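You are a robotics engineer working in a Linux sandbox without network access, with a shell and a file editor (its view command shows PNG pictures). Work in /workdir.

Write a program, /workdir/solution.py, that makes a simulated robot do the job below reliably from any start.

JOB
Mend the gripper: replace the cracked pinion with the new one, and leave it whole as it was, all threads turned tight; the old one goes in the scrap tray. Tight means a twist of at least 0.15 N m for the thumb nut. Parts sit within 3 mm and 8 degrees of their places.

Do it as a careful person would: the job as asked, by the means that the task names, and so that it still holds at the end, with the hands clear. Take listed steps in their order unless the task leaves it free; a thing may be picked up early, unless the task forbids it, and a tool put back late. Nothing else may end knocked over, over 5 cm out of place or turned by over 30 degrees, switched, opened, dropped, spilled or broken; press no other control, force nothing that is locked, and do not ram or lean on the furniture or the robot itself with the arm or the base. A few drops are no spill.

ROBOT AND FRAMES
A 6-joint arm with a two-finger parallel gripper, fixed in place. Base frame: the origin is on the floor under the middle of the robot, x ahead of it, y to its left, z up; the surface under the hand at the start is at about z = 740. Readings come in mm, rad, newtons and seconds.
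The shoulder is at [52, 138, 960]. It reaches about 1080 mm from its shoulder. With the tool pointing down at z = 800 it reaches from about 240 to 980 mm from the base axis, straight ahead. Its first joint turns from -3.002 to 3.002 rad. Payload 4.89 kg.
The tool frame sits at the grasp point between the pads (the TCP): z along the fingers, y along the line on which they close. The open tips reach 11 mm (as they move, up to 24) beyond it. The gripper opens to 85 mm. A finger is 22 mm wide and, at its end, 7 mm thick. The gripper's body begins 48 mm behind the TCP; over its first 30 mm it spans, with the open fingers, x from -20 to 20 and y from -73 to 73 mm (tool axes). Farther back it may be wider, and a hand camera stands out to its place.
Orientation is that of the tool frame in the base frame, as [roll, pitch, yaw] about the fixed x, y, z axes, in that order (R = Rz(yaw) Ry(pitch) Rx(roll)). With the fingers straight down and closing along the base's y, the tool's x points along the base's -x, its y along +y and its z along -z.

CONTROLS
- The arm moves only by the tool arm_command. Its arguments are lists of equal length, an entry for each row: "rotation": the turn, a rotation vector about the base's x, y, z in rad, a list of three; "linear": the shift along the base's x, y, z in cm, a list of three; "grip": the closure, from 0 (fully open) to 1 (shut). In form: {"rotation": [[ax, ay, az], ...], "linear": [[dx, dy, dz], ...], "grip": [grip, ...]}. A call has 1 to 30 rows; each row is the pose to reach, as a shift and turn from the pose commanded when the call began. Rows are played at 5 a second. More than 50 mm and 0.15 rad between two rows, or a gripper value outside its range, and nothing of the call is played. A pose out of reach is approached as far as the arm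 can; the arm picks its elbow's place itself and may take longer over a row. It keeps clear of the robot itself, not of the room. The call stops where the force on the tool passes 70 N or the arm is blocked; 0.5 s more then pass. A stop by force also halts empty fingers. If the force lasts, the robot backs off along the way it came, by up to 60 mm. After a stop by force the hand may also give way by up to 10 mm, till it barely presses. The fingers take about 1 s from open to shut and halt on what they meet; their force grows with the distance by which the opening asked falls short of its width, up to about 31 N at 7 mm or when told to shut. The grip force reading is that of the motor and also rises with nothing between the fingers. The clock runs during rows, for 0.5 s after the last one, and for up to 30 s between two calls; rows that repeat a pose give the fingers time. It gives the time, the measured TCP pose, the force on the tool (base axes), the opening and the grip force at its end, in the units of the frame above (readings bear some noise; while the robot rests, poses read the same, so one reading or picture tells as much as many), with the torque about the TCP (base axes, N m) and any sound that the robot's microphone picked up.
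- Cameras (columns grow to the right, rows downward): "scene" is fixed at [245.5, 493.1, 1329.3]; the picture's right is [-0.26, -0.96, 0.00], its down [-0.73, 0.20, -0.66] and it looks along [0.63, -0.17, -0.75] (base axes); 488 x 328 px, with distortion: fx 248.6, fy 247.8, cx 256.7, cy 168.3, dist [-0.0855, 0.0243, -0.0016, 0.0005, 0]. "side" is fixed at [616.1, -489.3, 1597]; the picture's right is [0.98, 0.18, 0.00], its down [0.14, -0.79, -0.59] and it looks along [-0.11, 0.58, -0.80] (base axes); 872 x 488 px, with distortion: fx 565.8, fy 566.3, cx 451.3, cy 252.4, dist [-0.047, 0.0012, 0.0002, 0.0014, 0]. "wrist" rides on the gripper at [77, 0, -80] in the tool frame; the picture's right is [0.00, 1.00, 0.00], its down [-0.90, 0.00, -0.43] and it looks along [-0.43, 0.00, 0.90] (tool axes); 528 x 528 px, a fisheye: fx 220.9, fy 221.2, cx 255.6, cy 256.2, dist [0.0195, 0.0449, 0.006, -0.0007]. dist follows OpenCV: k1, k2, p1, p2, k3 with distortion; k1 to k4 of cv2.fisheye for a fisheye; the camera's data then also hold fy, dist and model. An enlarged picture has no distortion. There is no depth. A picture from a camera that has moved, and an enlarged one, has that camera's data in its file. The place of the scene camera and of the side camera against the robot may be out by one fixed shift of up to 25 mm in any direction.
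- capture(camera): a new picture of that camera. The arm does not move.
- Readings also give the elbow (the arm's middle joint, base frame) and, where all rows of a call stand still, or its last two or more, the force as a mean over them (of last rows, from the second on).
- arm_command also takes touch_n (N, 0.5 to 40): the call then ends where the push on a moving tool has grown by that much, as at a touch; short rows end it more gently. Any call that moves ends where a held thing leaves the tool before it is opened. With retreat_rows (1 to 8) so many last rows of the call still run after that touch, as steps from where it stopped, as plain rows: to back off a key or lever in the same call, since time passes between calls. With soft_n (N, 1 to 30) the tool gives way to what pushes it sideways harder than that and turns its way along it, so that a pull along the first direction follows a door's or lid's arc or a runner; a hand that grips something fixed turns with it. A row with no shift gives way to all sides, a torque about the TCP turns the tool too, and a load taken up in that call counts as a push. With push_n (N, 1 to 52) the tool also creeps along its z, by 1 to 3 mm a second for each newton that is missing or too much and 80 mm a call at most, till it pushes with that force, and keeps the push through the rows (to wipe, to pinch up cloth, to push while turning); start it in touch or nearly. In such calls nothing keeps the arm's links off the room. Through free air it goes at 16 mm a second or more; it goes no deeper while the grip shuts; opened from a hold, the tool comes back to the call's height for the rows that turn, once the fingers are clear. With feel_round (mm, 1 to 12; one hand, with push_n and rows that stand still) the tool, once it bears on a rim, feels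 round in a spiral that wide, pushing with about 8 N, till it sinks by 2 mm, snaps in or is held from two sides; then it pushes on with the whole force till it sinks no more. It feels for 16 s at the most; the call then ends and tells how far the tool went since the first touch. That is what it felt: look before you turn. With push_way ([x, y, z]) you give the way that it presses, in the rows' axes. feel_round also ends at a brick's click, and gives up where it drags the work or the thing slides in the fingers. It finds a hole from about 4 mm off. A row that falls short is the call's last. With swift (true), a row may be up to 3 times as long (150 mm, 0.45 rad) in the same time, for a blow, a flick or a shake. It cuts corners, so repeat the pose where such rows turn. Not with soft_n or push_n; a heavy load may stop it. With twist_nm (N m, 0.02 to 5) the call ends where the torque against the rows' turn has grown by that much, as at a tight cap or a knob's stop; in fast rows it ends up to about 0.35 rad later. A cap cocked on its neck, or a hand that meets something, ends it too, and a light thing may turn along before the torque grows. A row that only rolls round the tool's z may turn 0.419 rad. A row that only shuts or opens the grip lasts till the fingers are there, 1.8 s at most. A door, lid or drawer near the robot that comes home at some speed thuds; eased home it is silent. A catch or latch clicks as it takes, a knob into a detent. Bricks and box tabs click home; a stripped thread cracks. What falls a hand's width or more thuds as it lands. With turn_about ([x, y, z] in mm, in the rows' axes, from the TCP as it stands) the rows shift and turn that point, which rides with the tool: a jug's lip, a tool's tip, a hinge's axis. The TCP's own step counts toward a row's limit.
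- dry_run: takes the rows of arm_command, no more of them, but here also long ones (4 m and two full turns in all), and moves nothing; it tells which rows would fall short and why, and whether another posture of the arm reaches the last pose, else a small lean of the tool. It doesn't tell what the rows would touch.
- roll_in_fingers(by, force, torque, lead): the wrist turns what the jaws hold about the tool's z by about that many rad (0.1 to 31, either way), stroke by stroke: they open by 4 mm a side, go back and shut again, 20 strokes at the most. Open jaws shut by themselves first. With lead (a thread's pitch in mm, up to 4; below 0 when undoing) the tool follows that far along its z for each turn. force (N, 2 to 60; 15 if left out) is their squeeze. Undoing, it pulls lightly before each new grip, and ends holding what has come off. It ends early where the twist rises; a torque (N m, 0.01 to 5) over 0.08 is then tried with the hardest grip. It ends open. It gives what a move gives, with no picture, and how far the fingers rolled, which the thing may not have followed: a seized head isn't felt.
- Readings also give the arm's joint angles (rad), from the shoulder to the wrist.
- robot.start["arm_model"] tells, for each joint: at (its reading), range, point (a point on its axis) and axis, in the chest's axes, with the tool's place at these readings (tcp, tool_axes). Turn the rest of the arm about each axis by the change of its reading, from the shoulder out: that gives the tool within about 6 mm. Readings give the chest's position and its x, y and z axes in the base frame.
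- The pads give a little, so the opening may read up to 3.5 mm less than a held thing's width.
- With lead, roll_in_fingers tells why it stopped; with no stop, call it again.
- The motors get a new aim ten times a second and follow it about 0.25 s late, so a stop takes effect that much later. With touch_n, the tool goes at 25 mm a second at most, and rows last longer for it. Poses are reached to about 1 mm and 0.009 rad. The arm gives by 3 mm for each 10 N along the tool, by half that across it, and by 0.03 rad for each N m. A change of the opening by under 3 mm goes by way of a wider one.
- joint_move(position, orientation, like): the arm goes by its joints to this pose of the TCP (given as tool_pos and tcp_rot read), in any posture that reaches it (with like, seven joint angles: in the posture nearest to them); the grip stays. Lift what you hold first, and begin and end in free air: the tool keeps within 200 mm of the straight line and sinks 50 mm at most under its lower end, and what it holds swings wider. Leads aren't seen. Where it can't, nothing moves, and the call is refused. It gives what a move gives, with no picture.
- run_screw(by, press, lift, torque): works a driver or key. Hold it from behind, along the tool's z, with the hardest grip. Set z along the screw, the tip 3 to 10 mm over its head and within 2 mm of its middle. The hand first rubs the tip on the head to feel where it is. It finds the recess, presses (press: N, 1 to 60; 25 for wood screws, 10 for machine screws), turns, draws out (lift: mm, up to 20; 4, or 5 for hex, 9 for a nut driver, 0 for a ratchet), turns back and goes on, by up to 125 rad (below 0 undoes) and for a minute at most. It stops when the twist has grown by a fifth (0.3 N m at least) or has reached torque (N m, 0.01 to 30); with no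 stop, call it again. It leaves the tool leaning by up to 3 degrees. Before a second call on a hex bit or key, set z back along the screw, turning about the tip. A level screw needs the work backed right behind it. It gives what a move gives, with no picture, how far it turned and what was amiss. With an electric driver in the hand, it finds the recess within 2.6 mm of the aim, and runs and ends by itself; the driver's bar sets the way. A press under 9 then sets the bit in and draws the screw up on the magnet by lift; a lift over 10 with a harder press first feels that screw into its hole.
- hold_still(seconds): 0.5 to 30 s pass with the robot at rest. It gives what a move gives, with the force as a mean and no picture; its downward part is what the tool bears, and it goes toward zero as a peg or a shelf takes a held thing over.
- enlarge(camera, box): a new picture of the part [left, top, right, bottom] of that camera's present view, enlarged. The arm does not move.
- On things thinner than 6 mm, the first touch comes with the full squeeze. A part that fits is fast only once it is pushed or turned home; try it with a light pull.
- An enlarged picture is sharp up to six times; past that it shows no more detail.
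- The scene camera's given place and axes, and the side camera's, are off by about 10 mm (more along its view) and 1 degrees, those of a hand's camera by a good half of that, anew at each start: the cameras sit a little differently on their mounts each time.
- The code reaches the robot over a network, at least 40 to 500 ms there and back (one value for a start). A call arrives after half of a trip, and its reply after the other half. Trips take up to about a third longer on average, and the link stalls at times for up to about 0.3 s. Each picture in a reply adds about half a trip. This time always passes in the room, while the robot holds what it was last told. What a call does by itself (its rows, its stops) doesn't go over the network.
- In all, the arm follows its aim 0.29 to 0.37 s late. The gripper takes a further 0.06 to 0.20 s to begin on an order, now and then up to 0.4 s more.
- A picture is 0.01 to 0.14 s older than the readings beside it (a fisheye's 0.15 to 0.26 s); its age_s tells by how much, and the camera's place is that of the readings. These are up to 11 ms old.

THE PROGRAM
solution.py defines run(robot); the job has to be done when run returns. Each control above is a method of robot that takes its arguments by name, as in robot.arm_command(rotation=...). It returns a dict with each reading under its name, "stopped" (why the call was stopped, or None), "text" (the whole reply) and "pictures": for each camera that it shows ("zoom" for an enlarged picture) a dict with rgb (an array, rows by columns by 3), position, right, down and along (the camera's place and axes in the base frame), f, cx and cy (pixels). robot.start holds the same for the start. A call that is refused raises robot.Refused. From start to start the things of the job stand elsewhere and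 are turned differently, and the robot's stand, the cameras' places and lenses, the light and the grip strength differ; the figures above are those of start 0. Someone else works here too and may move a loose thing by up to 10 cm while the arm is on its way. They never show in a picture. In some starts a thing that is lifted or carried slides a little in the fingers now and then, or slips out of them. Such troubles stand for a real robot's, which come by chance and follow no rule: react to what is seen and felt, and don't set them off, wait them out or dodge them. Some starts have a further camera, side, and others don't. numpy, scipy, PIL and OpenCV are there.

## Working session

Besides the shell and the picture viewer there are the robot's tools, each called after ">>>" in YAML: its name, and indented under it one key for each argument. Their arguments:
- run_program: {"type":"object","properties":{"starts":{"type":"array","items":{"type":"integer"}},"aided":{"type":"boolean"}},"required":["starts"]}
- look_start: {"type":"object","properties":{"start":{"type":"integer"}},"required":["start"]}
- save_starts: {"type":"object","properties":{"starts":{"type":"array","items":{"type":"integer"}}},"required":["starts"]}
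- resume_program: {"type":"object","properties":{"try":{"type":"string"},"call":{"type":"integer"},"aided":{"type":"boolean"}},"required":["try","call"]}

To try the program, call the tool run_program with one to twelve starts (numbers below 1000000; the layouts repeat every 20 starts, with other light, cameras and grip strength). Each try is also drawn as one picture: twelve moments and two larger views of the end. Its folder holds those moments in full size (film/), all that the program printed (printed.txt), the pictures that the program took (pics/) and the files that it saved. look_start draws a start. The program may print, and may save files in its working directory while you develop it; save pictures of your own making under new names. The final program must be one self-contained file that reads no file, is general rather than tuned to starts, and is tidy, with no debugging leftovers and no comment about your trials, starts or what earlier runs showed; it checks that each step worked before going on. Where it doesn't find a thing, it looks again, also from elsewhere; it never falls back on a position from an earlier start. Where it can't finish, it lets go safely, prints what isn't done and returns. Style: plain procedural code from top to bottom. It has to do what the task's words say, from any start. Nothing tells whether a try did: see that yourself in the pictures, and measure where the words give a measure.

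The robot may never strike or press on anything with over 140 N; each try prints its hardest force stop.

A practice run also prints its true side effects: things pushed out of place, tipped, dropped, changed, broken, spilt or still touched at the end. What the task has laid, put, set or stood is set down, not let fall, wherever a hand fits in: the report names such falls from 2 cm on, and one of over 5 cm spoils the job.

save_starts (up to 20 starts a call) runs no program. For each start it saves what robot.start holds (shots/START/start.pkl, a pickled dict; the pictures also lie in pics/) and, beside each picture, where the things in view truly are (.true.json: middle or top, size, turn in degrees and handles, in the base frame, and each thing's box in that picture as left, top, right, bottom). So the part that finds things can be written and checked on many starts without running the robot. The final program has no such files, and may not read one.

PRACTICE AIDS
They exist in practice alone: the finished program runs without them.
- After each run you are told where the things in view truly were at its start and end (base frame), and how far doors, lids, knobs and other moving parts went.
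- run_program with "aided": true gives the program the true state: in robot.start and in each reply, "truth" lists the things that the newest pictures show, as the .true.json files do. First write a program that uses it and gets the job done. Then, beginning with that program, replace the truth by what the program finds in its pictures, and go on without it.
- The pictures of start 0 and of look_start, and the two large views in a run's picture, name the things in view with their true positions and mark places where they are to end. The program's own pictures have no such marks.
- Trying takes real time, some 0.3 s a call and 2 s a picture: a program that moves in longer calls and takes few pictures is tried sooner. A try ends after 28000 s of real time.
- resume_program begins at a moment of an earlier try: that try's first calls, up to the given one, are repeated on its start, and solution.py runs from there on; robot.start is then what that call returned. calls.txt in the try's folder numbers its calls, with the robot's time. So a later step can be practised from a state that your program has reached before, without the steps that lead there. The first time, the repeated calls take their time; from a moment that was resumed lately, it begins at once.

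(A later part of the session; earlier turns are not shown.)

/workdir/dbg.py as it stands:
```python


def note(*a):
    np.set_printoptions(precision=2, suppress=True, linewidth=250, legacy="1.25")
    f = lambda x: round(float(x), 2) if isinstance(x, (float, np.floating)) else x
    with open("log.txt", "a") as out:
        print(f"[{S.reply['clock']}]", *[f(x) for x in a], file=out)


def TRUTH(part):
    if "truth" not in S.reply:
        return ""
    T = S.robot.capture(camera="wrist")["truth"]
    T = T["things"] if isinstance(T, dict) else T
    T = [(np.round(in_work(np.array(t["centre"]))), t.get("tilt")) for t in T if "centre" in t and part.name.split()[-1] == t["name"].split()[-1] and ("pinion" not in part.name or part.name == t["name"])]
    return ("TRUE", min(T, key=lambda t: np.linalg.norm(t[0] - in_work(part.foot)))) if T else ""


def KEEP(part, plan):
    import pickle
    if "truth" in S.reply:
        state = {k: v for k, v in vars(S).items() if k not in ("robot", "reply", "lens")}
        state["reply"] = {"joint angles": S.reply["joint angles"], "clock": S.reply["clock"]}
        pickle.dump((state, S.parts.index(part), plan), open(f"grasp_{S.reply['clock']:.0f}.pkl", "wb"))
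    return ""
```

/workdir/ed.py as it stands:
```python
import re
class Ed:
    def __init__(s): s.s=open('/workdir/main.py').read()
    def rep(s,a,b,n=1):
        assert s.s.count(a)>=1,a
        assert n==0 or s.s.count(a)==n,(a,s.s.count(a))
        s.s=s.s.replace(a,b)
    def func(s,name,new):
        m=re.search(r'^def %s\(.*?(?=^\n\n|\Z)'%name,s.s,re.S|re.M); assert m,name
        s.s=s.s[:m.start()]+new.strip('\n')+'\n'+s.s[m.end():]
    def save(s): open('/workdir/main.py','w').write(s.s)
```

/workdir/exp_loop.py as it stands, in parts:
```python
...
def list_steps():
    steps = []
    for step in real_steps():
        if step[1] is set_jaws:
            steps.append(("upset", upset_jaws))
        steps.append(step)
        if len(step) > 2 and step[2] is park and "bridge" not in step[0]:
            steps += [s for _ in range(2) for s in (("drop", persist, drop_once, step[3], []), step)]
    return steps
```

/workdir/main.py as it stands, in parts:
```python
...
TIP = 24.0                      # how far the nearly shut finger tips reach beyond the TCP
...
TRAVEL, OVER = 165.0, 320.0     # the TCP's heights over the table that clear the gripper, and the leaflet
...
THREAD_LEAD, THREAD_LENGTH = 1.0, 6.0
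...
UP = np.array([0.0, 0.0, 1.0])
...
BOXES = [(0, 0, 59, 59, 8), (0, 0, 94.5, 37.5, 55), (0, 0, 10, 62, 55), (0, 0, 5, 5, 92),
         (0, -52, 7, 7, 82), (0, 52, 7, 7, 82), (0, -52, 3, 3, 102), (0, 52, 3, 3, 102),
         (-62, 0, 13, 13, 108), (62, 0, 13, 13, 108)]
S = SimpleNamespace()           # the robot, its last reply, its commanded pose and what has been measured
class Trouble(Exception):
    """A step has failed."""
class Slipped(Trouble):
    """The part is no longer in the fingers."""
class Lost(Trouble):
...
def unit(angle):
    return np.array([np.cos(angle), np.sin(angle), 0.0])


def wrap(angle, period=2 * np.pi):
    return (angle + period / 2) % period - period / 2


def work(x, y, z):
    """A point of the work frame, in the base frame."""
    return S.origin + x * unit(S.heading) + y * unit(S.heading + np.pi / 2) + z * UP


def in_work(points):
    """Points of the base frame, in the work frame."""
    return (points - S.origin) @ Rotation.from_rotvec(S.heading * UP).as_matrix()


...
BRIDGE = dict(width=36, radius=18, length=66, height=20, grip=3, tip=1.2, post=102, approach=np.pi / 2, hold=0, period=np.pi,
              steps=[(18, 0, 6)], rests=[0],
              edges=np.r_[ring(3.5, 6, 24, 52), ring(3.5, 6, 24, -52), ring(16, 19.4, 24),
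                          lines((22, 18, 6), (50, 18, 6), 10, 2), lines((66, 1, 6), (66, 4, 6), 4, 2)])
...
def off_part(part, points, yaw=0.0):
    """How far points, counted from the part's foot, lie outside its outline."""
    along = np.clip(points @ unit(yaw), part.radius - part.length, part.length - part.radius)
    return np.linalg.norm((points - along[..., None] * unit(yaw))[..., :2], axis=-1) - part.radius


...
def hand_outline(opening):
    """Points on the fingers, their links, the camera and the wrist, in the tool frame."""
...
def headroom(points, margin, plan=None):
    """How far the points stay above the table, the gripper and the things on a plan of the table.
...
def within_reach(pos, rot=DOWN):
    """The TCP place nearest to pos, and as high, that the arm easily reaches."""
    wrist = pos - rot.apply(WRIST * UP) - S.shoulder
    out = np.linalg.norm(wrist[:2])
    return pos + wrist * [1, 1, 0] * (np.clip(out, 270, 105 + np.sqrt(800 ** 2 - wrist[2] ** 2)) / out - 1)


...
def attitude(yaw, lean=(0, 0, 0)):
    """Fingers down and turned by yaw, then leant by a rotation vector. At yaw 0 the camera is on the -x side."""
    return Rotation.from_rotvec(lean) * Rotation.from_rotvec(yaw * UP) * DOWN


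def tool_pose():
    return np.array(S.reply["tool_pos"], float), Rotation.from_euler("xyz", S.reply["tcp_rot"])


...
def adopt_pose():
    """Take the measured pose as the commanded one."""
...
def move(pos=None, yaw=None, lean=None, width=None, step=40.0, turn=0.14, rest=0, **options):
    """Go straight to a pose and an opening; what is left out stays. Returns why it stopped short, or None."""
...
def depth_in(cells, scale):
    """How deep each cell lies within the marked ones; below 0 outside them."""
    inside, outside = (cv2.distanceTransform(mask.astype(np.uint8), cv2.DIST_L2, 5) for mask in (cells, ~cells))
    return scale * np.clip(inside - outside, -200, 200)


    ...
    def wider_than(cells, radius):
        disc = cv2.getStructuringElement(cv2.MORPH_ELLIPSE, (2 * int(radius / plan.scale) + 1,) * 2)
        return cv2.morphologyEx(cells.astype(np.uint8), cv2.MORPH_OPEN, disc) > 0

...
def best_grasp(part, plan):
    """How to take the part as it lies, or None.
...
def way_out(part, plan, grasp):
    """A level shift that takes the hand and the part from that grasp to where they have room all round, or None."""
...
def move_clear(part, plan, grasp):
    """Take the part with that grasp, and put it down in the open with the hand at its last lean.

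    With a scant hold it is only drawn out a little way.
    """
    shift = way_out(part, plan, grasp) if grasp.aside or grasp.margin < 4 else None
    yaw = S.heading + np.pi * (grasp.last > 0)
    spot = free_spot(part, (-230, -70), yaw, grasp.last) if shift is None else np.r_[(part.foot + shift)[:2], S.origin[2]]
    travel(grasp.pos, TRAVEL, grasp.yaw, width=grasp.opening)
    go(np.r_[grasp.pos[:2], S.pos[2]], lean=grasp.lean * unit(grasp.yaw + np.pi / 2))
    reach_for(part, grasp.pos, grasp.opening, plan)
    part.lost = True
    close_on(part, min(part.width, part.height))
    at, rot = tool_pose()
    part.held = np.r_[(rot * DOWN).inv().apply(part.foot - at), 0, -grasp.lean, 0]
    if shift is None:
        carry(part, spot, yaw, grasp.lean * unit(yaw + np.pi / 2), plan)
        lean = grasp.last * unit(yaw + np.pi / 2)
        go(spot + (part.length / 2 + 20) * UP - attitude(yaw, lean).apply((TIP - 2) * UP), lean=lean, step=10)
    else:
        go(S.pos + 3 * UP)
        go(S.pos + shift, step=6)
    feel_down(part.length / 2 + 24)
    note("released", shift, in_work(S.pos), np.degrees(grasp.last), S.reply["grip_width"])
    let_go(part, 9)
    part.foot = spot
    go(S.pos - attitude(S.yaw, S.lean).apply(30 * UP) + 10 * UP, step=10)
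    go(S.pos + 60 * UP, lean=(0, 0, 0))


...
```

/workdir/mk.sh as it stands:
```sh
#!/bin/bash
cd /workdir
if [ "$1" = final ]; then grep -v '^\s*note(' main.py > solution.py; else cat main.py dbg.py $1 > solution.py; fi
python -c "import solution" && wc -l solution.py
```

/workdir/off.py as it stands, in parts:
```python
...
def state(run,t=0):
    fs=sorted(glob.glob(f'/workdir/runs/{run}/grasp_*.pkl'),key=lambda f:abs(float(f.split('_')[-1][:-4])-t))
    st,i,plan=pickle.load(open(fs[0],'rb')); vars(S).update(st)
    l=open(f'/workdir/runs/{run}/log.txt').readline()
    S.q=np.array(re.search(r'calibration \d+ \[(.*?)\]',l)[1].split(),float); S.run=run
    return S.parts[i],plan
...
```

```bash
cd /workdir; cat > edit5.py <<'E'
from ed import Ed
e=Ed()
e.rep('steps=[(18, 0, 6)], rests=[0],','steps=[(18, 0, 6), (16, 6, 20)], rests=[0],')
e.func('gripper_height','''
def gripper_height(points, margin):
    """How high the gripper stands under these points, or within margin of them."""
    x, y, _ = np.moveaxis(in_work(points), -1, 0)
    tops = [top * ((np.abs(x - cx) < dx + margin) & (np.abs(y - cy) < dy + margin)) for cx, cy, dx, dy, top in BOXES]
    for part in S.parts:
        if part.seated:
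            off_axis = off_part(part, points - part.seat, S.heading + np.pi / 2) + part.radius
            tops += [(in_work(part.seat)[2] + top) * (off_axis < radius + margin) for radius, _, top in part.steps]
    return np.max(tops, 0)
''')
e.rep('''    small = wider_than(things & plan.seen & ~wider_than(things, part.radius + 14), 4)
''','''    large = depth_in(wider_than(things, part.radius + 14), plan.scale) > -6
    small = wider_than(things & plan.seen & ~large, 4)
''')
e.rep('''THREAD_LEAD, THREAD_LENGTH = 1.0, 6.0
''','''THREAD_LEAD, THREAD_LENGTH = 1.0, 6.0
TOO_FAR = "out of reach"
''')
e.func('play','''
def as_command(rows):
    """Rows of (place, yaw, lean), as the robot takes them."""
    back = attitude(S.yaw, S.lean).inv()
    return dict(rotation=[(attitude(*row[1:]) * back).as_rotvec().tolist() for row in rows],
                linear=[((row[0] - S.pos) / 10).tolist() for row in rows], grip=[S.grip] * len(rows))


def reachable(pos, yaw, lean):
    """Whether the arm can go over that pose, lean, and come down to it."""
    above = np.r_[pos[:2], S.origin[2] + TRAVEL]
    start, end = np.r_[S.pos, S.yaw, S.lean], np.r_[within_reach(above), yaw, 0, 0, 0]
    rows = [(row[:3], row[3], row[4:]) for row in np.linspace(start, end, 8)[1:]] + [(above, yaw, lean), (pos, yaw, lean)]
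    answer = S.robot.dry_run(**as_command(rows))
    note("  dry", in_work(pos), np.degrees(yaw - S.heading), answer["text"])
    return not answer.get("would fall short", "").startswith("row")


def play(rows, **options):
    """Run through rows of (place, yaw, lean). Returns why the arm stopped short, or None."""
    for first in range(0, len(rows), 30):
        batch = rows[first:first + 30]
        S.reply = S.robot.arm_command(**as_command(batch), **options)
        S.pos, S.yaw, S.lean = batch[-1]
        why = S.reply["stopped"] or (TOO_FAR if TOO_FAR in S.reply["text"] else None)
        if why:
            note("stop", why, in_work(tool_pose()[0]), S.reply["grip_width"], [l for l in S.reply["text"].splitlines() if TOO_FAR in l]) if "as much as was asked" not in why else 0
            adopt_pose()
        if S.holding and (S.reply["grip_width"] < S.held_width - 5 or "left the tool" in (why or "")):
            raise Slipped(f"the {S.holding.name} slipped out of the fingers")
        if why:
            return why
    return None
''')
e.func('go','''
def go(*pose, or_near=False, **options):
    """A move through free air, which has to arrive, or else may end as near as the arm reaches."""
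    for _ in range(2):
        why = move(*pose, **options)
        if not why or (or_near and why == TOO_FAR):
            return
    raise Trouble(f"the arm was stopped on its way: {why}")
''')
e.rep('''        go(within_reach(np.r_[S.pos[:2], level]))
''','''        go(within_reach(np.r_[S.pos[:2], level]), or_near=True)
''')
e.rep('''yaw, (0, 0, 0))
    go(within_reach(goal), yaw, (0, 0, 0), width=width, rest=2)''','''yaw, (0, 0, 0), or_near=True)
    go(within_reach(goal), yaw, (0, 0, 0), width=width, rest=2, or_near=True)''')
e.rep("go(np.r_[S.pos[:2], high], lean=(0, 0, 0))","go(np.r_[S.pos[:2], high], lean=(0, 0, 0), or_near=True)")
e.rep("bearing, rest=1)","bearing, rest=1, or_near=True)")
e.rep("yaw), yaw, rest=1)","yaw), yaw, rest=1, or_near=True)")
e.rep("yaw, lean, rest=3)","yaw, lean, rest=3, or_near=True)")
e.rep('''    for grasp in sorted(grasps, key=lambda grasp: grasp.cost):
        rot = attitude(grasp.yaw, grasp.lean * unit(grasp.yaw + np.pi / 2))
        hand = rot.apply(hand_outline(grasp.opening))
        for depth in (3, 1.5, 0, -1) if grasp.lean or part.tilt else (part.grip - part.tip,):
            grasp.pos = middle + grasp.aside * unit(grasp.yaw) + rot.apply((depth - TIP) * UP)
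            if np.allclose(within_reach(grasp.pos, rot), grasp.pos) and headroom(grasp.pos + hand, grasp.margin, plan) > 0.5:
                return grasp
    return None
''','''    barred = set()
    for grasp in sorted(grasps, key=lambda grasp: grasp.cost):
        lean = grasp.lean * unit(grasp.yaw + np.pi / 2)
        rot = attitude(grasp.yaw, lean)
        hand = rot.apply(hand_outline(grasp.opening))
        for depth in (3, 1.5, 0, -1) if grasp.lean or part.tilt else (part.grip - part.tip,):
            grasp.pos = middle + grasp.aside * unit(grasp.yaw) + rot.apply((depth - TIP) * UP)
            if (grasp.yaw, grasp.lean) not in barred and headroom(grasp.pos + hand, grasp.margin, plan) > 0.5:
                if reachable(grasp.pos, grasp.yaw, lean):
                    return grasp
                barred.add((grasp.yaw, grasp.lean))
    return None
''')
e.save()
E
python edit5.py
cat > t.py <<'E'
from off import *
import time
M.reachable=lambda *a:True
part,plan=state("023_start13",1190)
for p in S.parts:
    if 'bridge' in p.name: p.steps=BRIDGE['steps']
t=time.time()
for x,y in ((17,-32),(15,-29),(0,-30),(8,-30),(25,-30),(35,-30),(45,-30),(-20,30),(20,30)):
    part.foot=work(x,y,55)
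    g=best_grasp(part,plan)
    print(x,y,g and (np.degrees([wrap(g.yaw-S.heading),g.lean]),g.aside,g.margin),round(time.time()-t),flush=True)
E
timeout 500 python t.py
```

```text
17 -32 (array([75.,  0.]), 0.0, 4) 0
15 -29 (array([75.,  0.]), -4.125, 4) 0
0 -30 (array([75.,  0.]), 0.0, 2.5) 1
8 -30 (array([75.,  0.]), 0.0, 4) 1
25 -30 (array([0., 0.]), 0.0, 2.5) 1
35 -30 (array([45.,  0.]), 0.0, 4) 1
45 -30 (array([60.,  0.]), 0.0, 10) 1
-20 30 (array([90.,  0.]), 0.0, 2.5) 1
20 30 (array([90.,  0.]), 0.0, 2.5) 2
```

```bash
cd /workdir; python - <<'E'
from ed import Ed
e=Ed()
e.rep('''    With a scant hold it is only drawn out a little way.
    """
    shift = way_out(part, plan, grasp) if grasp.aside or grasp.margin < 4 else None
''','''    With a scant hold, a part that lies low is only drawn out a little way.
    """
    scant = (grasp.aside or grasp.margin < 4) and in_work(part.foot)[2] < 10
    shift = way_out(part, plan, grasp) if scant else None
''')
e.save()
s=open('exp_loop.py').read()
s=s.replace('''        if step[1] is set_jaws:
            steps.append(("upset", upset_jaws))
''','').replace('''"bridge" not in step[0]:''','''"bridge" not in step[0] and "nut" not in step[0]:''').replace("for _ in range(2) for s","for _ in range(3) for s")
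s=s.replace('''t["name"] == "bearing"''','''t["name"] == "shaft bearing"''')
open('exp_small.py','w').write(s)
E
./mk.sh exp_small.py
```

```text
1331 solution.py
```

>>> run_program:
  starts: [0,1,2,3,4,5,6,7,8,9,10,11]
  aided: true

```text
start 0: the program ran to its end; ended at 1385 s after 864 calls; force stops 0; side effects: none; picture: runs/028_start0/film.png
truly, at the start (base frame, mm): gripper jaw middle [552.0, 156.0, 815.0], turned -45.0 degrees; gripper jaw middle [594.0, 141.0, 815.0], turned 135.0 degrees; new pinion middle [323.0, 320.0, 752.0], turned -69.0 degrees; bearing bridge middle [573.0, 148.0, 832.0], turned -45.0 degrees; thumb nut middle [536.0, 112.0, 835.0], turned -45.0 degrees; thumb nut middle [610.0, 185.0, 835.0], turned -45.0 degrees; cracked pinion middle [573.0, 148.0, 797.0], turned -45.0 degrees; scrap top [820.0, -99.0, 744.0], turned -48.0 degrees; leaflet middle [798.0, 355.0, 873.0], turned -63.0 degrees
truly, at the end (base frame, mm): gripper jaw middle [552.0, 156.0, 815.0], turned -45.0 degrees; gripper jaw middle [594.0, 141.0, 815.0], turned 135.0 degrees; new pinion middle [572.0, 148.0, 797.0], turned -45.0 degrees; bearing bridge middle [573.0, 149.0, 832.0], turned -45.0 degrees; thumb nut middle [536.0, 112.0, 835.0], turned -161.0 degrees; thumb nut middle [610.0, 185.0, 835.0], turned -162.0 degrees; cracked pinion middle [822.0, -99.0, 756.0], turned 0.0 degrees; scrap top [820.0, -99.0, 744.0], turned -48.0 degrees; scrap tray middle [820.0, -99.0, 755.0], turned -48.0 degrees
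Trying again, as the bearing was let fall.
Trying again, as the bearing was let fall.
Trying again, as the bearing was let fall.
Trying again, as the spacer bush was let fall.
Trying again, as the spacer bush was let fall.
Trying again, as the spacer bush was let fall.
Done: the new pinion is in, both nuts are tight and the cracked pinion lies in the tray.

start 1: the program ran to its end; ended at 500 s after 273 calls; force stops 0; side effects: gr bearing on the floor; picture: runs/028_start1/film.png
truly, at the start (base frame, mm): gripper jaw middle [517.0, 262.0, 815.0], turned -45.0 degrees; gripper jaw middle [558.0, 247.0, 815.0], turned 135.0 degrees; new pinion middle [484.0, 447.0, 752.0], turned -109.0 degrees; bearing bridge middle [537.0, 254.0, 832.0], turned -45.0 degrees; thumb nut middle [501.0, 218.0, 835.0], turned -45.0 degrees; thumb nut middle [574.0, 291.0, 835.0], turned -45.0 degrees; cracked pinion middle [537.0, 254.0, 797.0], turned -45.0 degrees; scrap top [785.0, 7.0, 744.0], turned -48.0 degrees; scrap tray middle [785.0, 7.0, 755.0], turned -48.0 degrees
truly, at the end (base frame, mm): gripper jaw middle [517.0, 262.0, 815.0], turned -45.0 degrees; gripper jaw middle [558.0, 247.0, 815.0], turned 135.0 degrees; new pinion middle [484.0, 447.0, 752.0], turned -109.0 degrees; spacer bush middle [537.0, 254.0, 815.0], turned -45.0 degrees; bearing bridge middle [652.0, 132.0, 750.0], turned -45.0 degrees; thumb nut middle [461.0, 178.0, 747.0], turned -143.0 degrees; thumb nut middle [511.0, 386.0, 747.0], turned -142.0 degrees; cracked pinion middle [537.0, 254.0, 797.0], turned -45.0 degrees; scrap top [785.0, 7.0, 744.0], turned -48.0 degrees; scrap tray middle [785.0, 7.0, 755.0], turned -48.0 degrees; leaflet middle [755.0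, 418.0, 873.0], turned -40.0 degrees
Trying again, as the bearing was let fall.
Stopped, as the bearing was not found. Not done: drop; take off the bearing; drop; take off the bearing; drop; take off the bearing; take off the spacer bush; drop; take off the spacer bush; drop; take off the spacer bush; drop; take off the spacer bush; put the cracked pinion in the scrap tray; set the jaws to their marks; fit the new pinion; fit the spacer bush; fit the bearing; fit the bearing bridge; screw the near thumb nut on tight; screw the far thumb nut on tight; check the work.

start 2: the program ran to its end; ended at 1616 s after 943 calls; force stops 0; side effects: none; picture: runs/028_start2/film.png
truly, at the start (base frame, mm): gripper jaw middle [623.0, 156.0, 815.0], turned -45.0 degrees; gripper jaw middle [664.0, 141.0, 815.0], turned 135.0 degrees; new pinion middle [416.0, 362.0, 752.0], turned -157.0 degrees; bearing bridge middle [643.0, 148.0, 832.0], turned -45.0 degrees; thumb nut middle [607.0, 112.0, 835.0], turned -45.0 degrees; thumb nut middle [680.0, 185.0, 835.0], turned -45.0 degrees; cracked pinion middle [643.0, 148.0, 797.0], turned -45.0 degrees; scrap top [891.0, -99.0, 744.0], turned -48.0 degrees
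truly, at the end (base frame, mm): gripper jaw middle [623.0, 156.0, 815.0], turned -45.0 degrees; gripper jaw middle [664.0, 141.0, 815.0], turned 135.0 degrees; new pinion middle [644.0, 148.0, 797.0], turned -135.0 degrees; bearing bridge middle [644.0, 148.0, 832.0], turned -45.0 degrees; thumb nut middle [607.0, 112.0, 835.0], turned -162.0 degrees; thumb nut middle [680.0, 185.0, 835.0], turned -154.0 degrees; cracked pinion middle [892.0, -100.0, 756.0], turned 0.0 degrees; scrap top [891.0, -99.0, 744.0], turned -48.0 degrees; scrap tray middle [891.0, -99.0, 755.0], turned -48.0 degrees
Trying again, as the bearing was let fall.
Trying again, as the bearing was let fall.
Trying again, as the bearing was let fall.
Trying again, as the spacer bush was let fall.
Trying again, as the spacer bush was let fall.
Trying again, as the spacer bush was let fall.
Done: the new pinion is in, both nuts are tight and the cracked pinion lies in the tray.

start 3: the program ran to its end; ended at 1327 s after 826 calls; force stops 0; side effects: none; picture: runs/028_start3/film.png
truly, at the start (base frame, mm): gripper jaw middle [658.0, 120.0, 815.0], turned -45.0 degrees; gripper jaw middle [700.0, 106.0, 815.0], turned 135.0 degrees; new pinion middle [386.0, 324.0, 752.0], turned 114.0 degrees; bearing bridge middle [679.0, 113.0, 832.0], turned -45.0 degrees; thumb nut middle [642.0, 76.0, 835.0], turned -45.0 degrees; thumb nut middle [716.0, 150.0, 835.0], turned -45.0 degrees; cracked pinion middle [679.0, 113.0, 797.0], turned -45.0 degrees; scrap top [926.0, -135.0, 744.0], turned -48.0 degrees
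truly, at the end (base frame, mm): gripper jaw middle [658.0, 120.0, 815.0], turned -45.0 degrees; gripper jaw middle [700.0, 106.0, 815.0], turned 135.0 degrees; new pinion middle [679.0, 113.0, 797.0], turned 135.0 degrees; bearing bridge middle [679.0, 113.0, 832.0], turned -45.0 degrees; thumb nut middle [642.0, 76.0, 835.0], turned -170.0 degrees; thumb nut middle [716.0, 150.0, 835.0], turned -159.0 degrees; cracked pinion middle [927.0, -135.0, 756.0], turned 0.0 degrees; scrap top [926.0, -135.0, 744.0], turned -48.0 degrees; scrap tray middle [926.0, -135.0, 755.0], turned -48.0 degrees; leaflet middle [1029.0, 292.0, 873.0], turned -43.0 degrees
Trying again, as the bearing was let fall.
Trying again, as the bearing was let fall.
Trying again, as the bearing was let fall.
Trying again, as the spacer bush was let fall.
Trying again, as the spacer bush was let fall.
Trying again, as the spacer bush was let fall.
Done: the new pinion is in, both nuts are tight and the cracked pinion lies in the tray.

start 4: the program ran to its end; ended at 581 s after 331 calls; force stops 0; side effects: gr bearing on the floor; picture: runs/028_start4/film.png
truly, at the start (base frame, mm): gripper jaw middle [729.0, 191.0, 815.0], turned -45.0 degrees; gripper jaw middle [770.0, 177.0, 815.0], turned 135.0 degrees; new pinion middle [706.0, 378.0, 752.0], turned -166.0 degrees; bearing bridge middle [750.0, 184.0, 832.0], turned -45.0 degrees; thumb nut middle [713.0, 147.0, 835.0], turned -45.0 degrees; thumb nut middle [786.0, 221.0, 835.0], turned -45.0 degrees; cracked pinion middle [750.0, 184.0, 797.0], turned -45.0 degrees; scrap top [997.0, -64.0, 744.0], turned -48.0 degrees
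truly, at the end (base frame, mm): gripper jaw middle [729.0, 191.0, 815.0], turned -45.0 degrees; gripper jaw middle [770.0, 177.0, 815.0], turned 135.0 degrees; new pinion middle [706.0, 378.0, 752.0], turned -166.0 degrees; spacer bush middle [750.0, 184.0, 815.0], turned -45.0 degrees; bearing bridge middle [863.0, 57.0, 750.0], turned -45.0 degrees; thumb nut middle [677.0, 108.0, 747.0], turned -141.0 degrees; thumb nut middle [720.0, 316.0, 747.0], turned -139.0 degrees; cracked pinion middle [750.0, 184.0, 797.0], turned -45.0 degrees; scrap top [997.0, -64.0, 744.0], turned -48.0 degrees; scrap tray middle [997.0, -64.0, 755.0], turned -48.0 degrees; leaflet middle [1043.0, 416.0, 873.0], turned -55.0 degrees
Trying again, as the bearing was let fall.
Trying again, as the bearing was let fall.
Stopped, as the bearing was not found. Not done: drop; take off the bearing; drop; take off the bearing; take off the spacer bush; drop; take off the spacer bush; drop; take off the spacer bush; drop; take off the spacer bush; put the cracked pinion in the scrap tray; set the jaws to their marks; fit the new pinion; fit the spacer bush; fit the bearing; fit the bearing bridge; screw the near thumb nut on tight; screw the far thumb nut on tight; check the work.

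start 5: the program ran to its end; ended at 673 s after 377 calls; force stops 0; side effects: gr bearing on the floor; picture: runs/028_start5/film.png
truly, at the start (base frame, mm): gripper jaw middle [587.0, 120.0, 815.0], turned -45.0 degrees; gripper jaw middle [629.0, 106.0, 815.0], turned 135.0 degrees; new pinion middle [483.0, 241.0, 752.0], turned -6.0 degrees; bearing bridge middle [608.0, 113.0, 832.0], turned -45.0 degrees; thumb nut middle [571.0, 76.0, 835.0], turned -45.0 degrees; thumb nut middle [645.0, 150.0, 835.0], turned -45.0 degrees; cracked pinion middle [608.0, 113.0, 797.0], turned -45.0 degrees; scrap top [856.0, -135.0, 744.0], turned -48.0 degrees
truly, at the end (base frame, mm): gripper jaw middle [587.0, 120.0, 815.0], turned -45.0 degrees; gripper jaw middle [629.0, 106.0, 815.0], turned 135.0 degrees; new pinion middle [483.0, 241.0, 752.0], turned -6.0 degrees; spacer bush middle [608.0, 113.0, 815.0], turned -45.0 degrees; bearing bridge middle [722.0, -9.0, 750.0], turned -45.0 degrees; thumb nut middle [535.0, 36.0, 747.0], turned -141.0 degrees; thumb nut middle [433.0, 193.0, 747.0], turned -125.0 degrees; cracked pinion middle [608.0, 113.0, 797.0], turned -45.0 degrees; scrap top [856.0, -135.0, 744.0], turned -48.0 degrees; scrap tray middle [856.0, -135.0, 755.0], turned -48.0 degrees; leaflet middle [910.0, 303.0, 873.0], turned -60.0 degrees
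Trying again, as the far thumb nut slipped out of the fingers.
Trying again, as the bearing was let fall.
Stopped, as the bearing was not found. Not done: drop; take off the bearing; drop; take off the bearing; drop; take off the bearing; take off the spacer bush; drop; take off the spacer bush; drop; take off the spacer bush; drop; take off the spacer bush; put the cracked pinion in the scrap tray; set the jaws to their marks; fit the new pinion; fit the spacer bush; fit the bearing; fit the bearing bridge; screw the near thumb nut on tight; screw the far thumb nut on tight; check the work.

start 6: the program ran to its end; ended at 513 s after 279 calls; force stops 0; side effects: none; picture: runs/028_start6/film.png
truly, at the start (base frame, mm): gripper jaw middle [658.0, 120.0, 815.0], turned -45.0 degrees; gripper jaw middle [700.0, 106.0, 815.0], turned 135.0 degrees; new pinion middle [572.0, 357.0, 752.0], turned 92.0 degrees; bearing bridge middle [679.0, 113.0, 832.0], turned -45.0 degrees; thumb nut middle [642.0, 76.0, 835.0], turned -45.0 degrees; thumb nut middle [716.0, 150.0, 835.0], turned -45.0 degrees; cracked pinion middle [679.0, 113.0, 797.0], turned -45.0 degrees; scrap top [926.0, -135.0, 744.0], turned -48.0 degrees
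truly, at the end (base frame, mm): gripper jaw middle [658.0, 120.0, 815.0], turned -45.0 degrees; gripper jaw middle [700.0, 106.0, 815.0], turned 135.0 degrees; new pinion middle [572.0, 357.0, 752.0], turned 92.0 degrees; spacer bush middle [679.0, 113.0, 815.0], turned -45.0 degrees; shaft bearing middle [660.0, 58.0, 752.0], turned -32.0 degrees; bearing bridge middle [796.0, -14.0, 750.0], turned -45.0 degrees; thumb nut middle [602.0, 37.0, 747.0], turned -142.0 degrees; thumb nut middle [648.0, 249.0, 747.0], turned -141.0 degrees; cracked pinion middle [679.0, 113.0, 797.0], turned -45.0 degrees; scrap top [926.0, -135.0, 744.0], turned -48.0 degrees; leaflet middle [934.0, 212.0, 873.0], turned -63.0 degrees
Trying again, as the bearing was let fall.
Trying again, as the bearing was let fall.
Stopped, as the hand cannot get at the bearing. Not done: drop; take off the bearing; drop; take off the bearing; take off the spacer bush; drop; take off the spacer bush; drop; take off the spacer bush; drop; take off the spacer bush; put the cracked pinion in the scrap tray; set the jaws to their marks; fit the new pinion; fit the spacer bush; fit the bearing; fit the bearing bridge; screw the near thumb nut on tight; screw the far thumb nut on tight; check the work.

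start 7: the program ran to its end; ended at 1447 s after 921 calls; force stops 0; side effects: none; picture: runs/028_start7/film.png
truly, at the start (base frame, mm): gripper jaw middle [481.0, 227.0, 815.0], turned -45.0 degrees; gripper jaw middle [523.0, 212.0, 815.0], turned 135.0 degrees; new pinion middle [359.0, 393.0, 752.0], turned 44.0 degrees; bearing bridge middle [502.0, 219.0, 832.0], turned -45.0 degrees; thumb nut middle [465.0, 182.0, 835.0], turned -45.0 degrees; thumb nut middle [539.0, 256.0, 835.0], turned -45.0 degrees; cracked pinion middle [502.0, 219.0, 797.0], turned -45.0 degrees; scrap top [750.0, -28.0, 744.0], turned -48.0 degrees; scrap tray middle [750.0, -28.0, 755.0], turned -48.0 degrees
truly, at the end (base frame, mm): gripper jaw middle [481.0, 227.0, 815.0], turned -45.0 degrees; gripper jaw middle [523.0, 212.0, 815.0], turned 135.0 degrees; new pinion middle [502.0, 219.0, 797.0], turned 45.0 degrees; bearing bridge middle [502.0, 220.0, 832.0], turned -45.0 degrees; thumb nut middle [465.0, 182.0, 835.0], turned -157.0 degrees; thumb nut middle [539.0, 256.0, 835.0], turned -158.0 degrees; cracked pinion middle [750.0, -28.0, 756.0], turned 0.0 degrees; scrap top [750.0, -28.0, 744.0], turned -48.0 degrees; scrap tray middle [750.0, -28.0, 755.0], turned -48.0 degrees
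Trying again, as the bearing was let fall.
Trying again, as the bearing was let fall.
Trying again, as the bearing was let fall.
Trying again, as the spacer bush was let fall.
Trying again, as the spacer bush was let fall.
Trying again, as the spacer bush was let fall.
Done: the new pinion is in, both nuts are tight and the cracked pinion lies in the tray.

start 8: the program ran to its end; ended at 563 s after 280 calls; force stops 0; side effects: gr bearing on the floor; picture: runs/028_start8/film.png
truly, at the start (base frame, mm): gripper jaw middle [658.0, 191.0, 815.0], turned -45.0 degrees; gripper jaw middle [700.0, 176.0, 815.0], turned 135.0 degrees; new pinion middle [588.0, 328.0, 752.0], turned 129.0 degrees; bearing bridge middle [679.0, 184.0, 832.0], turned -45.0 degrees; thumb nut middle [642.0, 147.0, 835.0], turned -45.0 degrees; thumb nut middle [716.0, 220.0, 835.0], turned -45.0 degrees; cracked pinion middle [679.0, 184.0, 797.0], turned -45.0 degrees; scrap top [926.0, -64.0, 744.0], turned -48.0 degrees
truly, at the end (base frame, mm): gripper jaw middle [658.0, 191.0, 815.0], turned -45.0 degrees; gripper jaw middle [700.0, 176.0, 815.0], turned 135.0 degrees; new pinion middle [588.0, 328.0, 752.0], turned 129.0 degrees; spacer bush middle [679.0, 183.0, 815.0], turned -45.0 degrees; bearing bridge middle [794.0, 60.0, 750.0], turned -45.0 degrees; thumb nut middle [603.0, 108.0, 747.0], turned -141.0 degrees; thumb nut middle [650.0, 320.0, 747.0], turned -142.0 degrees; cracked pinion middle [679.0, 184.0, 797.0], turned -45.0 degrees; scrap top [926.0, -64.0, 744.0], turned -48.0 degrees; scrap tray middle [926.0, -64.0, 755.0], turned -48.0 degrees; leaflet middle [960.0, 409.0, 873.0], turned -58.0 degrees
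Trying again, as the bearing was let fall.
Stopped, as the bearing was not found. Not done: drop; take off the bearing; drop; take off the bearing; drop; take off the bearing; take off the spacer bush; drop; take off the spacer bush; drop; take off the spacer bush; drop; take off the spacer bush; put the cracked pinion in the scrap tray; set the jaws to their marks; fit the new pinion; fit the spacer bush; fit the bearing; fit the bearing bridge; screw the near thumb nut on tight; screw the far thumb nut on tight; check the work.

start 9: the program ran to its end; ended at 1343 s after 889 calls; force stops 0; side effects: none; picture: runs/028_start9/film.png
truly, at the start (base frame, mm): gripper jaw middle [517.0, 120.0, 815.0], turned -45.0 degrees; gripper jaw middle [558.0, 106.0, 815.0], turned 135.0 degrees; new pinion middle [294.0, 365.0, 752.0], turned 48.0 degrees; bearing bridge middle [537.0, 113.0, 832.0], turned -45.0 degrees; thumb nut middle [501.0, 76.0, 835.0], turned -45.0 degrees; thumb nut middle [574.0, 150.0, 835.0], turned -45.0 degrees; cracked pinion middle [537.0, 113.0, 797.0], turned -45.0 degrees; scrap top [785.0, -135.0, 744.0], turned -48.0 degrees
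truly, at the end (base frame, mm): gripper jaw middle [517.0, 120.0, 815.0], turned -45.0 degrees; gripper jaw middle [558.0, 106.0, 815.0], turned 135.0 degrees; new pinion middle [537.0, 113.0, 797.0], turned 45.0 degrees; bearing bridge middle [538.0, 113.0, 832.0], turned -45.0 degrees; thumb nut middle [501.0, 76.0, 835.0], turned -157.0 degrees; thumb nut middle [574.0, 150.0, 835.0], turned -160.0 degrees; cracked pinion middle [786.0, -135.0, 756.0], turned 0.0 degrees; scrap top [785.0, -135.0, 744.0], turned -48.0 degrees; scrap tray middle [785.0, -135.0, 755.0], turned -48.0 degrees; leaflet middle [748.0, 246.0, 873.0], turned -59.0 degrees
Trying again, as the bearing was let fall.
Trying again, as the bearing was let fall.
Trying again, as the bearing was let fall.
Trying again, as the spacer bush was let fall.
Trying again, as the spacer bush was let fall.
Trying again, as the spacer bush was let fall.
Done: the new pinion is in, both nuts are tight and the cracked pinion lies in the tray.

start 10: the program ran to its end; ended at 444 s after 255 calls; force stops 0; side effects: none; picture: runs/028_start10/film.png
truly, at the start (base frame, mm): gripper jaw middle [623.0, 156.0, 815.0], turned -45.0 degrees; gripper jaw middle [664.0, 141.0, 815.0], turned 135.0 degrees; new pinion middle [451.0, 224.0, 752.0], turned 21.0 degrees; bearing bridge middle [643.0, 148.0, 832.0], turned -45.0 degrees; thumb nut middle [607.0, 112.0, 835.0], turned -45.0 degrees; thumb nut middle [680.0, 185.0, 835.0], turned -45.0 degrees; cracked pinion middle [643.0, 148.0, 797.0], turned -45.0 degrees; scrap top [891.0, -99.0, 744.0], turned -48.0 degrees
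truly, at the end (base frame, mm): gripper jaw middle [623.0, 156.0, 815.0], turned -45.0 degrees; gripper jaw middle [664.0, 141.0, 815.0], turned 135.0 degrees; new pinion middle [451.0, 224.0, 752.0], turned 21.0 degrees; spacer bush middle [644.0, 149.0, 815.0], turned -45.0 degrees; shaft bearing middle [622.0, 92.0, 752.0], turned -24.0 degrees; bearing bridge middle [757.0, 22.0, 750.0], turned -45.0 degrees; thumb nut middle [571.0, 73.0, 747.0], turned -140.0 degrees; thumb nut middle [613.0, 284.0, 747.0], turned -141.0 degrees; cracked pinion middle [643.0, 148.0, 797.0], turned -45.0 degrees; scrap top [891.0, -99.0, 744.0], turned -48.0 degrees; leaflet middle [918.0, 268.0, 873.0], turned -53.0 degrees
Trying again, as the bearing was let fall.
Stopped, as the hand cannot get at the bearing. Not done: drop; take off the bearing; drop; take off the bearing; drop; take off the bearing; take off the spacer bush; drop; take off the spacer bush; drop; take off the spacer bush; drop; take off the spacer bush; put the cracked pinion in the scrap tray; set the jaws to their marks; fit the new pinion; fit the spacer bush; fit the bearing; fit the bearing bridge; screw the near thumb nut on tight; screw the far thumb nut on tight; check the work.

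start 11: the program ran to its end; ended at 1715 s after 879 calls; force stops 0; side effects: none; picture: runs/028_start11/film.png
truly, at the start (base frame, mm): gripper jaw middle [587.0, 262.0, 815.0], turned -45.0 degrees; gripper jaw middle [629.0, 247.0, 815.0], turned 135.0 degrees; new pinion middle [393.0, 393.0, 752.0], turned -33.0 degrees; bearing bridge middle [608.0, 254.0, 832.0], turned -45.0 degrees; thumb nut middle [571.0, 218.0, 835.0], turned -45.0 degrees; thumb nut middle [645.0, 291.0, 835.0], turned -45.0 degrees; cracked pinion middle [608.0, 254.0, 797.0], turned -45.0 degrees; scrap top [856.0, 7.0, 744.0], turned -48.0 degrees; scrap tray middle [856.0, 7.0, 755.0], turned -48.0 degrees
truly, at the end (base frame, mm): gripper jaw middle [587.0, 262.0, 815.0], turned -45.0 degrees; gripper jaw middle [629.0, 247.0, 815.0], turned 135.0 degrees; new pinion middle [608.0, 254.0, 797.0], turned -45.0 degrees; bearing bridge middle [609.0, 254.0, 832.0], turned -45.0 degrees; thumb nut middle [571.0, 218.0, 835.0], turned -162.0 degrees; thumb nut middle [645.0, 291.0, 835.0], turned -159.0 degrees; cracked pinion middle [857.0, 6.0, 756.0], turned 0.0 degrees; scrap top [856.0, 7.0, 744.0], turned -48.0 degrees; scrap tray middle [856.0, 7.0, 755.0], turned -48.0 degrees; leaflet middle [860.0, 371.0, 873.0], turned -30.0 degrees
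Trying again, as the bearing was let fall.
Trying again, as the bearing was let fall.
Trying again, as the bearing is not between the fingers.
Trying again, as the bearing was let fall.
Trying again, as the spacer bush was let fall.
Trying again, as the spacer bush was let fall.
Trying again, as the spacer bush was let fall.
Trying again, as the new pinion slipped out of the fingers.
Done: the new pinion is in, both nuts are tight and the cracked pinion lies in the tray.
```

```bash
cd /workdir; grep -h carry runs/022_start20/log.txt | cut -c1-200; grep -h -E "out of reach" runs/028_*/log.txt | cut -c1-260 | head -20; grep -h -E "  dry" runs/028_*/log.txt | sed 's/.*\] [-0-9.]* //' | cut -c1-100 | sort | uniq -c; grep -h -A1 "INJECT bearing" runs/028_*/log.txt | grep -v "^--" | sed "s/('TRUE', (array(//; s/INJECT bearing//; s/^\[[0-9.]*\]//" | paste - - | tr -s ' '
```

```text
[164.4] carry near thumb nut 17 [[0, -52, 111], [1, -61, 111], [1, -69, 111], [1, -78, 111], [2, -87, 108], [2, -96, 90], [3, -105, 63]]
[298.0] carry far thumb nut 20 [[-1, 52, 111], [-16, 66, 111], [-34, 82, 102], [-49, 84, 49], [-72, 80, 36], [-92, 76, 36], [-115, 72, 36]]
[335.5] carry bearing bridge 20 [[-2, 0, 111], [25, -1, 116], [54, -2, 117], [81, -2, 117], [111, -3, 109], [137, -4, 43], [167, -5, 36]]
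[371.3] carry bearing 17 [[0, -1, 101], [9, -20, 101], [17, -39, 111], [27, -60, 110], [36, -80, 65], [46, -93, 36], [61, -110, 36]]
[407.2] carry spacer bush 24 [[0, 0, 101], [25, -16, 115], [49, -33, 115], [76, -51, 64], [101, -68, 36], [125, -85, 36], [116, -111, 36]]
[446.9] carry cracked pinion 41 [[-1, 1, 101], [28, 65, 111], [85, 86, 36], [159, 86, 36], [225, 80, 36], [288, 40, 36], [351, 0, 36]]
[495.3] carry new pinion 37 [[-298, -56, 36], [-239, -63, 36], [-180, -69, 36], [-121, -76, 36], [-62, -82, 36], [-25, -56, 111], [0, 0, 101]]
[539.3] carry spacer bush 26 [[115, -109, 36], [125, -85, 36], [100, -68, 36], [76, -52, 64], [51, -35, 116], [27, -18, 116], [0, 0, 101]]
[576.0] carry bearing 20 [[61, -110, 36], [51, -92, 36], [41, -73, 63], [31, -55, 102], [20, -37, 100], [10, -18, 101], [0, 0, 101]]
[605.9] carry bearing bridge 22 [[168, -4, 36], [141, -3, 36], [114, -2, 99], [84, -2, 117], [57, -1, 117], [30, -1, 117], [0, 0, 111]]
[640.1] carry near thumb nut 13 [[4, -105, 49], [3, -96, 76], [2, -87, 102], [2, -78, 111], [1, -70, 111], [1, -61, 111], [0, -52, 111]]
[778.5] carry far thumb nut 20 [[-116, 73, 36], [-96, 76, 36], [-73, 80, 44], [-53, 84, 72], [-34, 82, 108], [-18, 68, 111], [0, 52, 111]]
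     78 every row is in reach
 [ 19.76 -41.28 109.2 ]	 lies [ 44., -90., 4.]), 180))
 [ 38.08 -83.31 63. ]	 lies [ 44., -93., 4.]), 180))
 [ 8.24 -21.94 99.6 ]	 lies [ 14., -32., 59.]), 180))
 [ 10.25 -22.06 101.3 ]	 lies [ 146., -1326., -729.]), 90))
 [ 18.59 -43.61 109.3 ]	 lies [ 25., -55., 12.]), 0))
 [ 37.99 -71.41 71.2 ]	 lies [ 24., -74., 4.]), 0))
 [-180.31 -92.49 36.6 ]	 lies [-198., -94., 4.]), 0))
 [-147.44 -54.44 36.1 ]	 lies [-145., -62., 4.]), 0))
 [ 4.29 -10.03 101.3 ]	 lies [ 16., -30., 59.]), 0))
 [-31.39 -70.83 62.2 ]	 lies [-34., -77., 4.]), 0))
 [-30.11 -67.15 79.6 ]	 lies [-34., -74., 4.]), 0))
 [ 48.58 -91.22 36.4 ]	 lies [ 60., -105., 4.]), 0))
 [ 30.65 -58.02 84.9 ]	 lies [ 48., -110., 4.]), 0))
 [ 0.77 1.32 101.3 ]	 lies [ 39., -142., 4.]), 180))
 [ 30.38 -59.29 102.6 ]	 lies [ 31., -88., 4.]), 180))
 [ 25.72 -51.3 108. ]	 lies [ 7., -410., -736.]), 180))
 [ 16.49 -31.13 95.8 ]	 lies [ 366., -1793., -729.]), 90))
 [ 33.01 -74.81 86.7 ]	 lies [ 48., -81., 4.]), 0))
 [ 25.29 -43.03 109.6 ]	 lies [ 26., -52., 12.]), 0))
 [ 4.74 -12. 101.9 ]	 lies [ 16., -30., 59.]), 0))
 [-141.83 -76.87 36.4 ]	 lies [-167., -75., 4.]), 0))
 [-34.34 -77.58 40.4 ]	 lies [-49., -82., 4.]), 0))
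 [ -0.02 -0.06 101. ]	 lies [ 256., -381., -736.]), 180))
 [ 5.51 -11.58 101.2 ]	 lies [ 15., -31., 59.]), 0))
 [-208.84 -68.72 36.2 ]	 lies [-229., -69., 4.]), 0))
 [-168.74 -72.97 36.4 ]	 lies [-178., -85., 4.]), 0))
```

```bash
cd /workdir; python - <<'E'
from ed import Ed
e=Ed()
e.rep("places = (0, -105), (-115, 75), (170, -5), (58, -110), (116, -108)","places = (0, -105), (-178, 62), (170, -5), (-115, 75), (62, -108)")
e.save()
E
./mk.sh
```

```text
1265 solution.py
```

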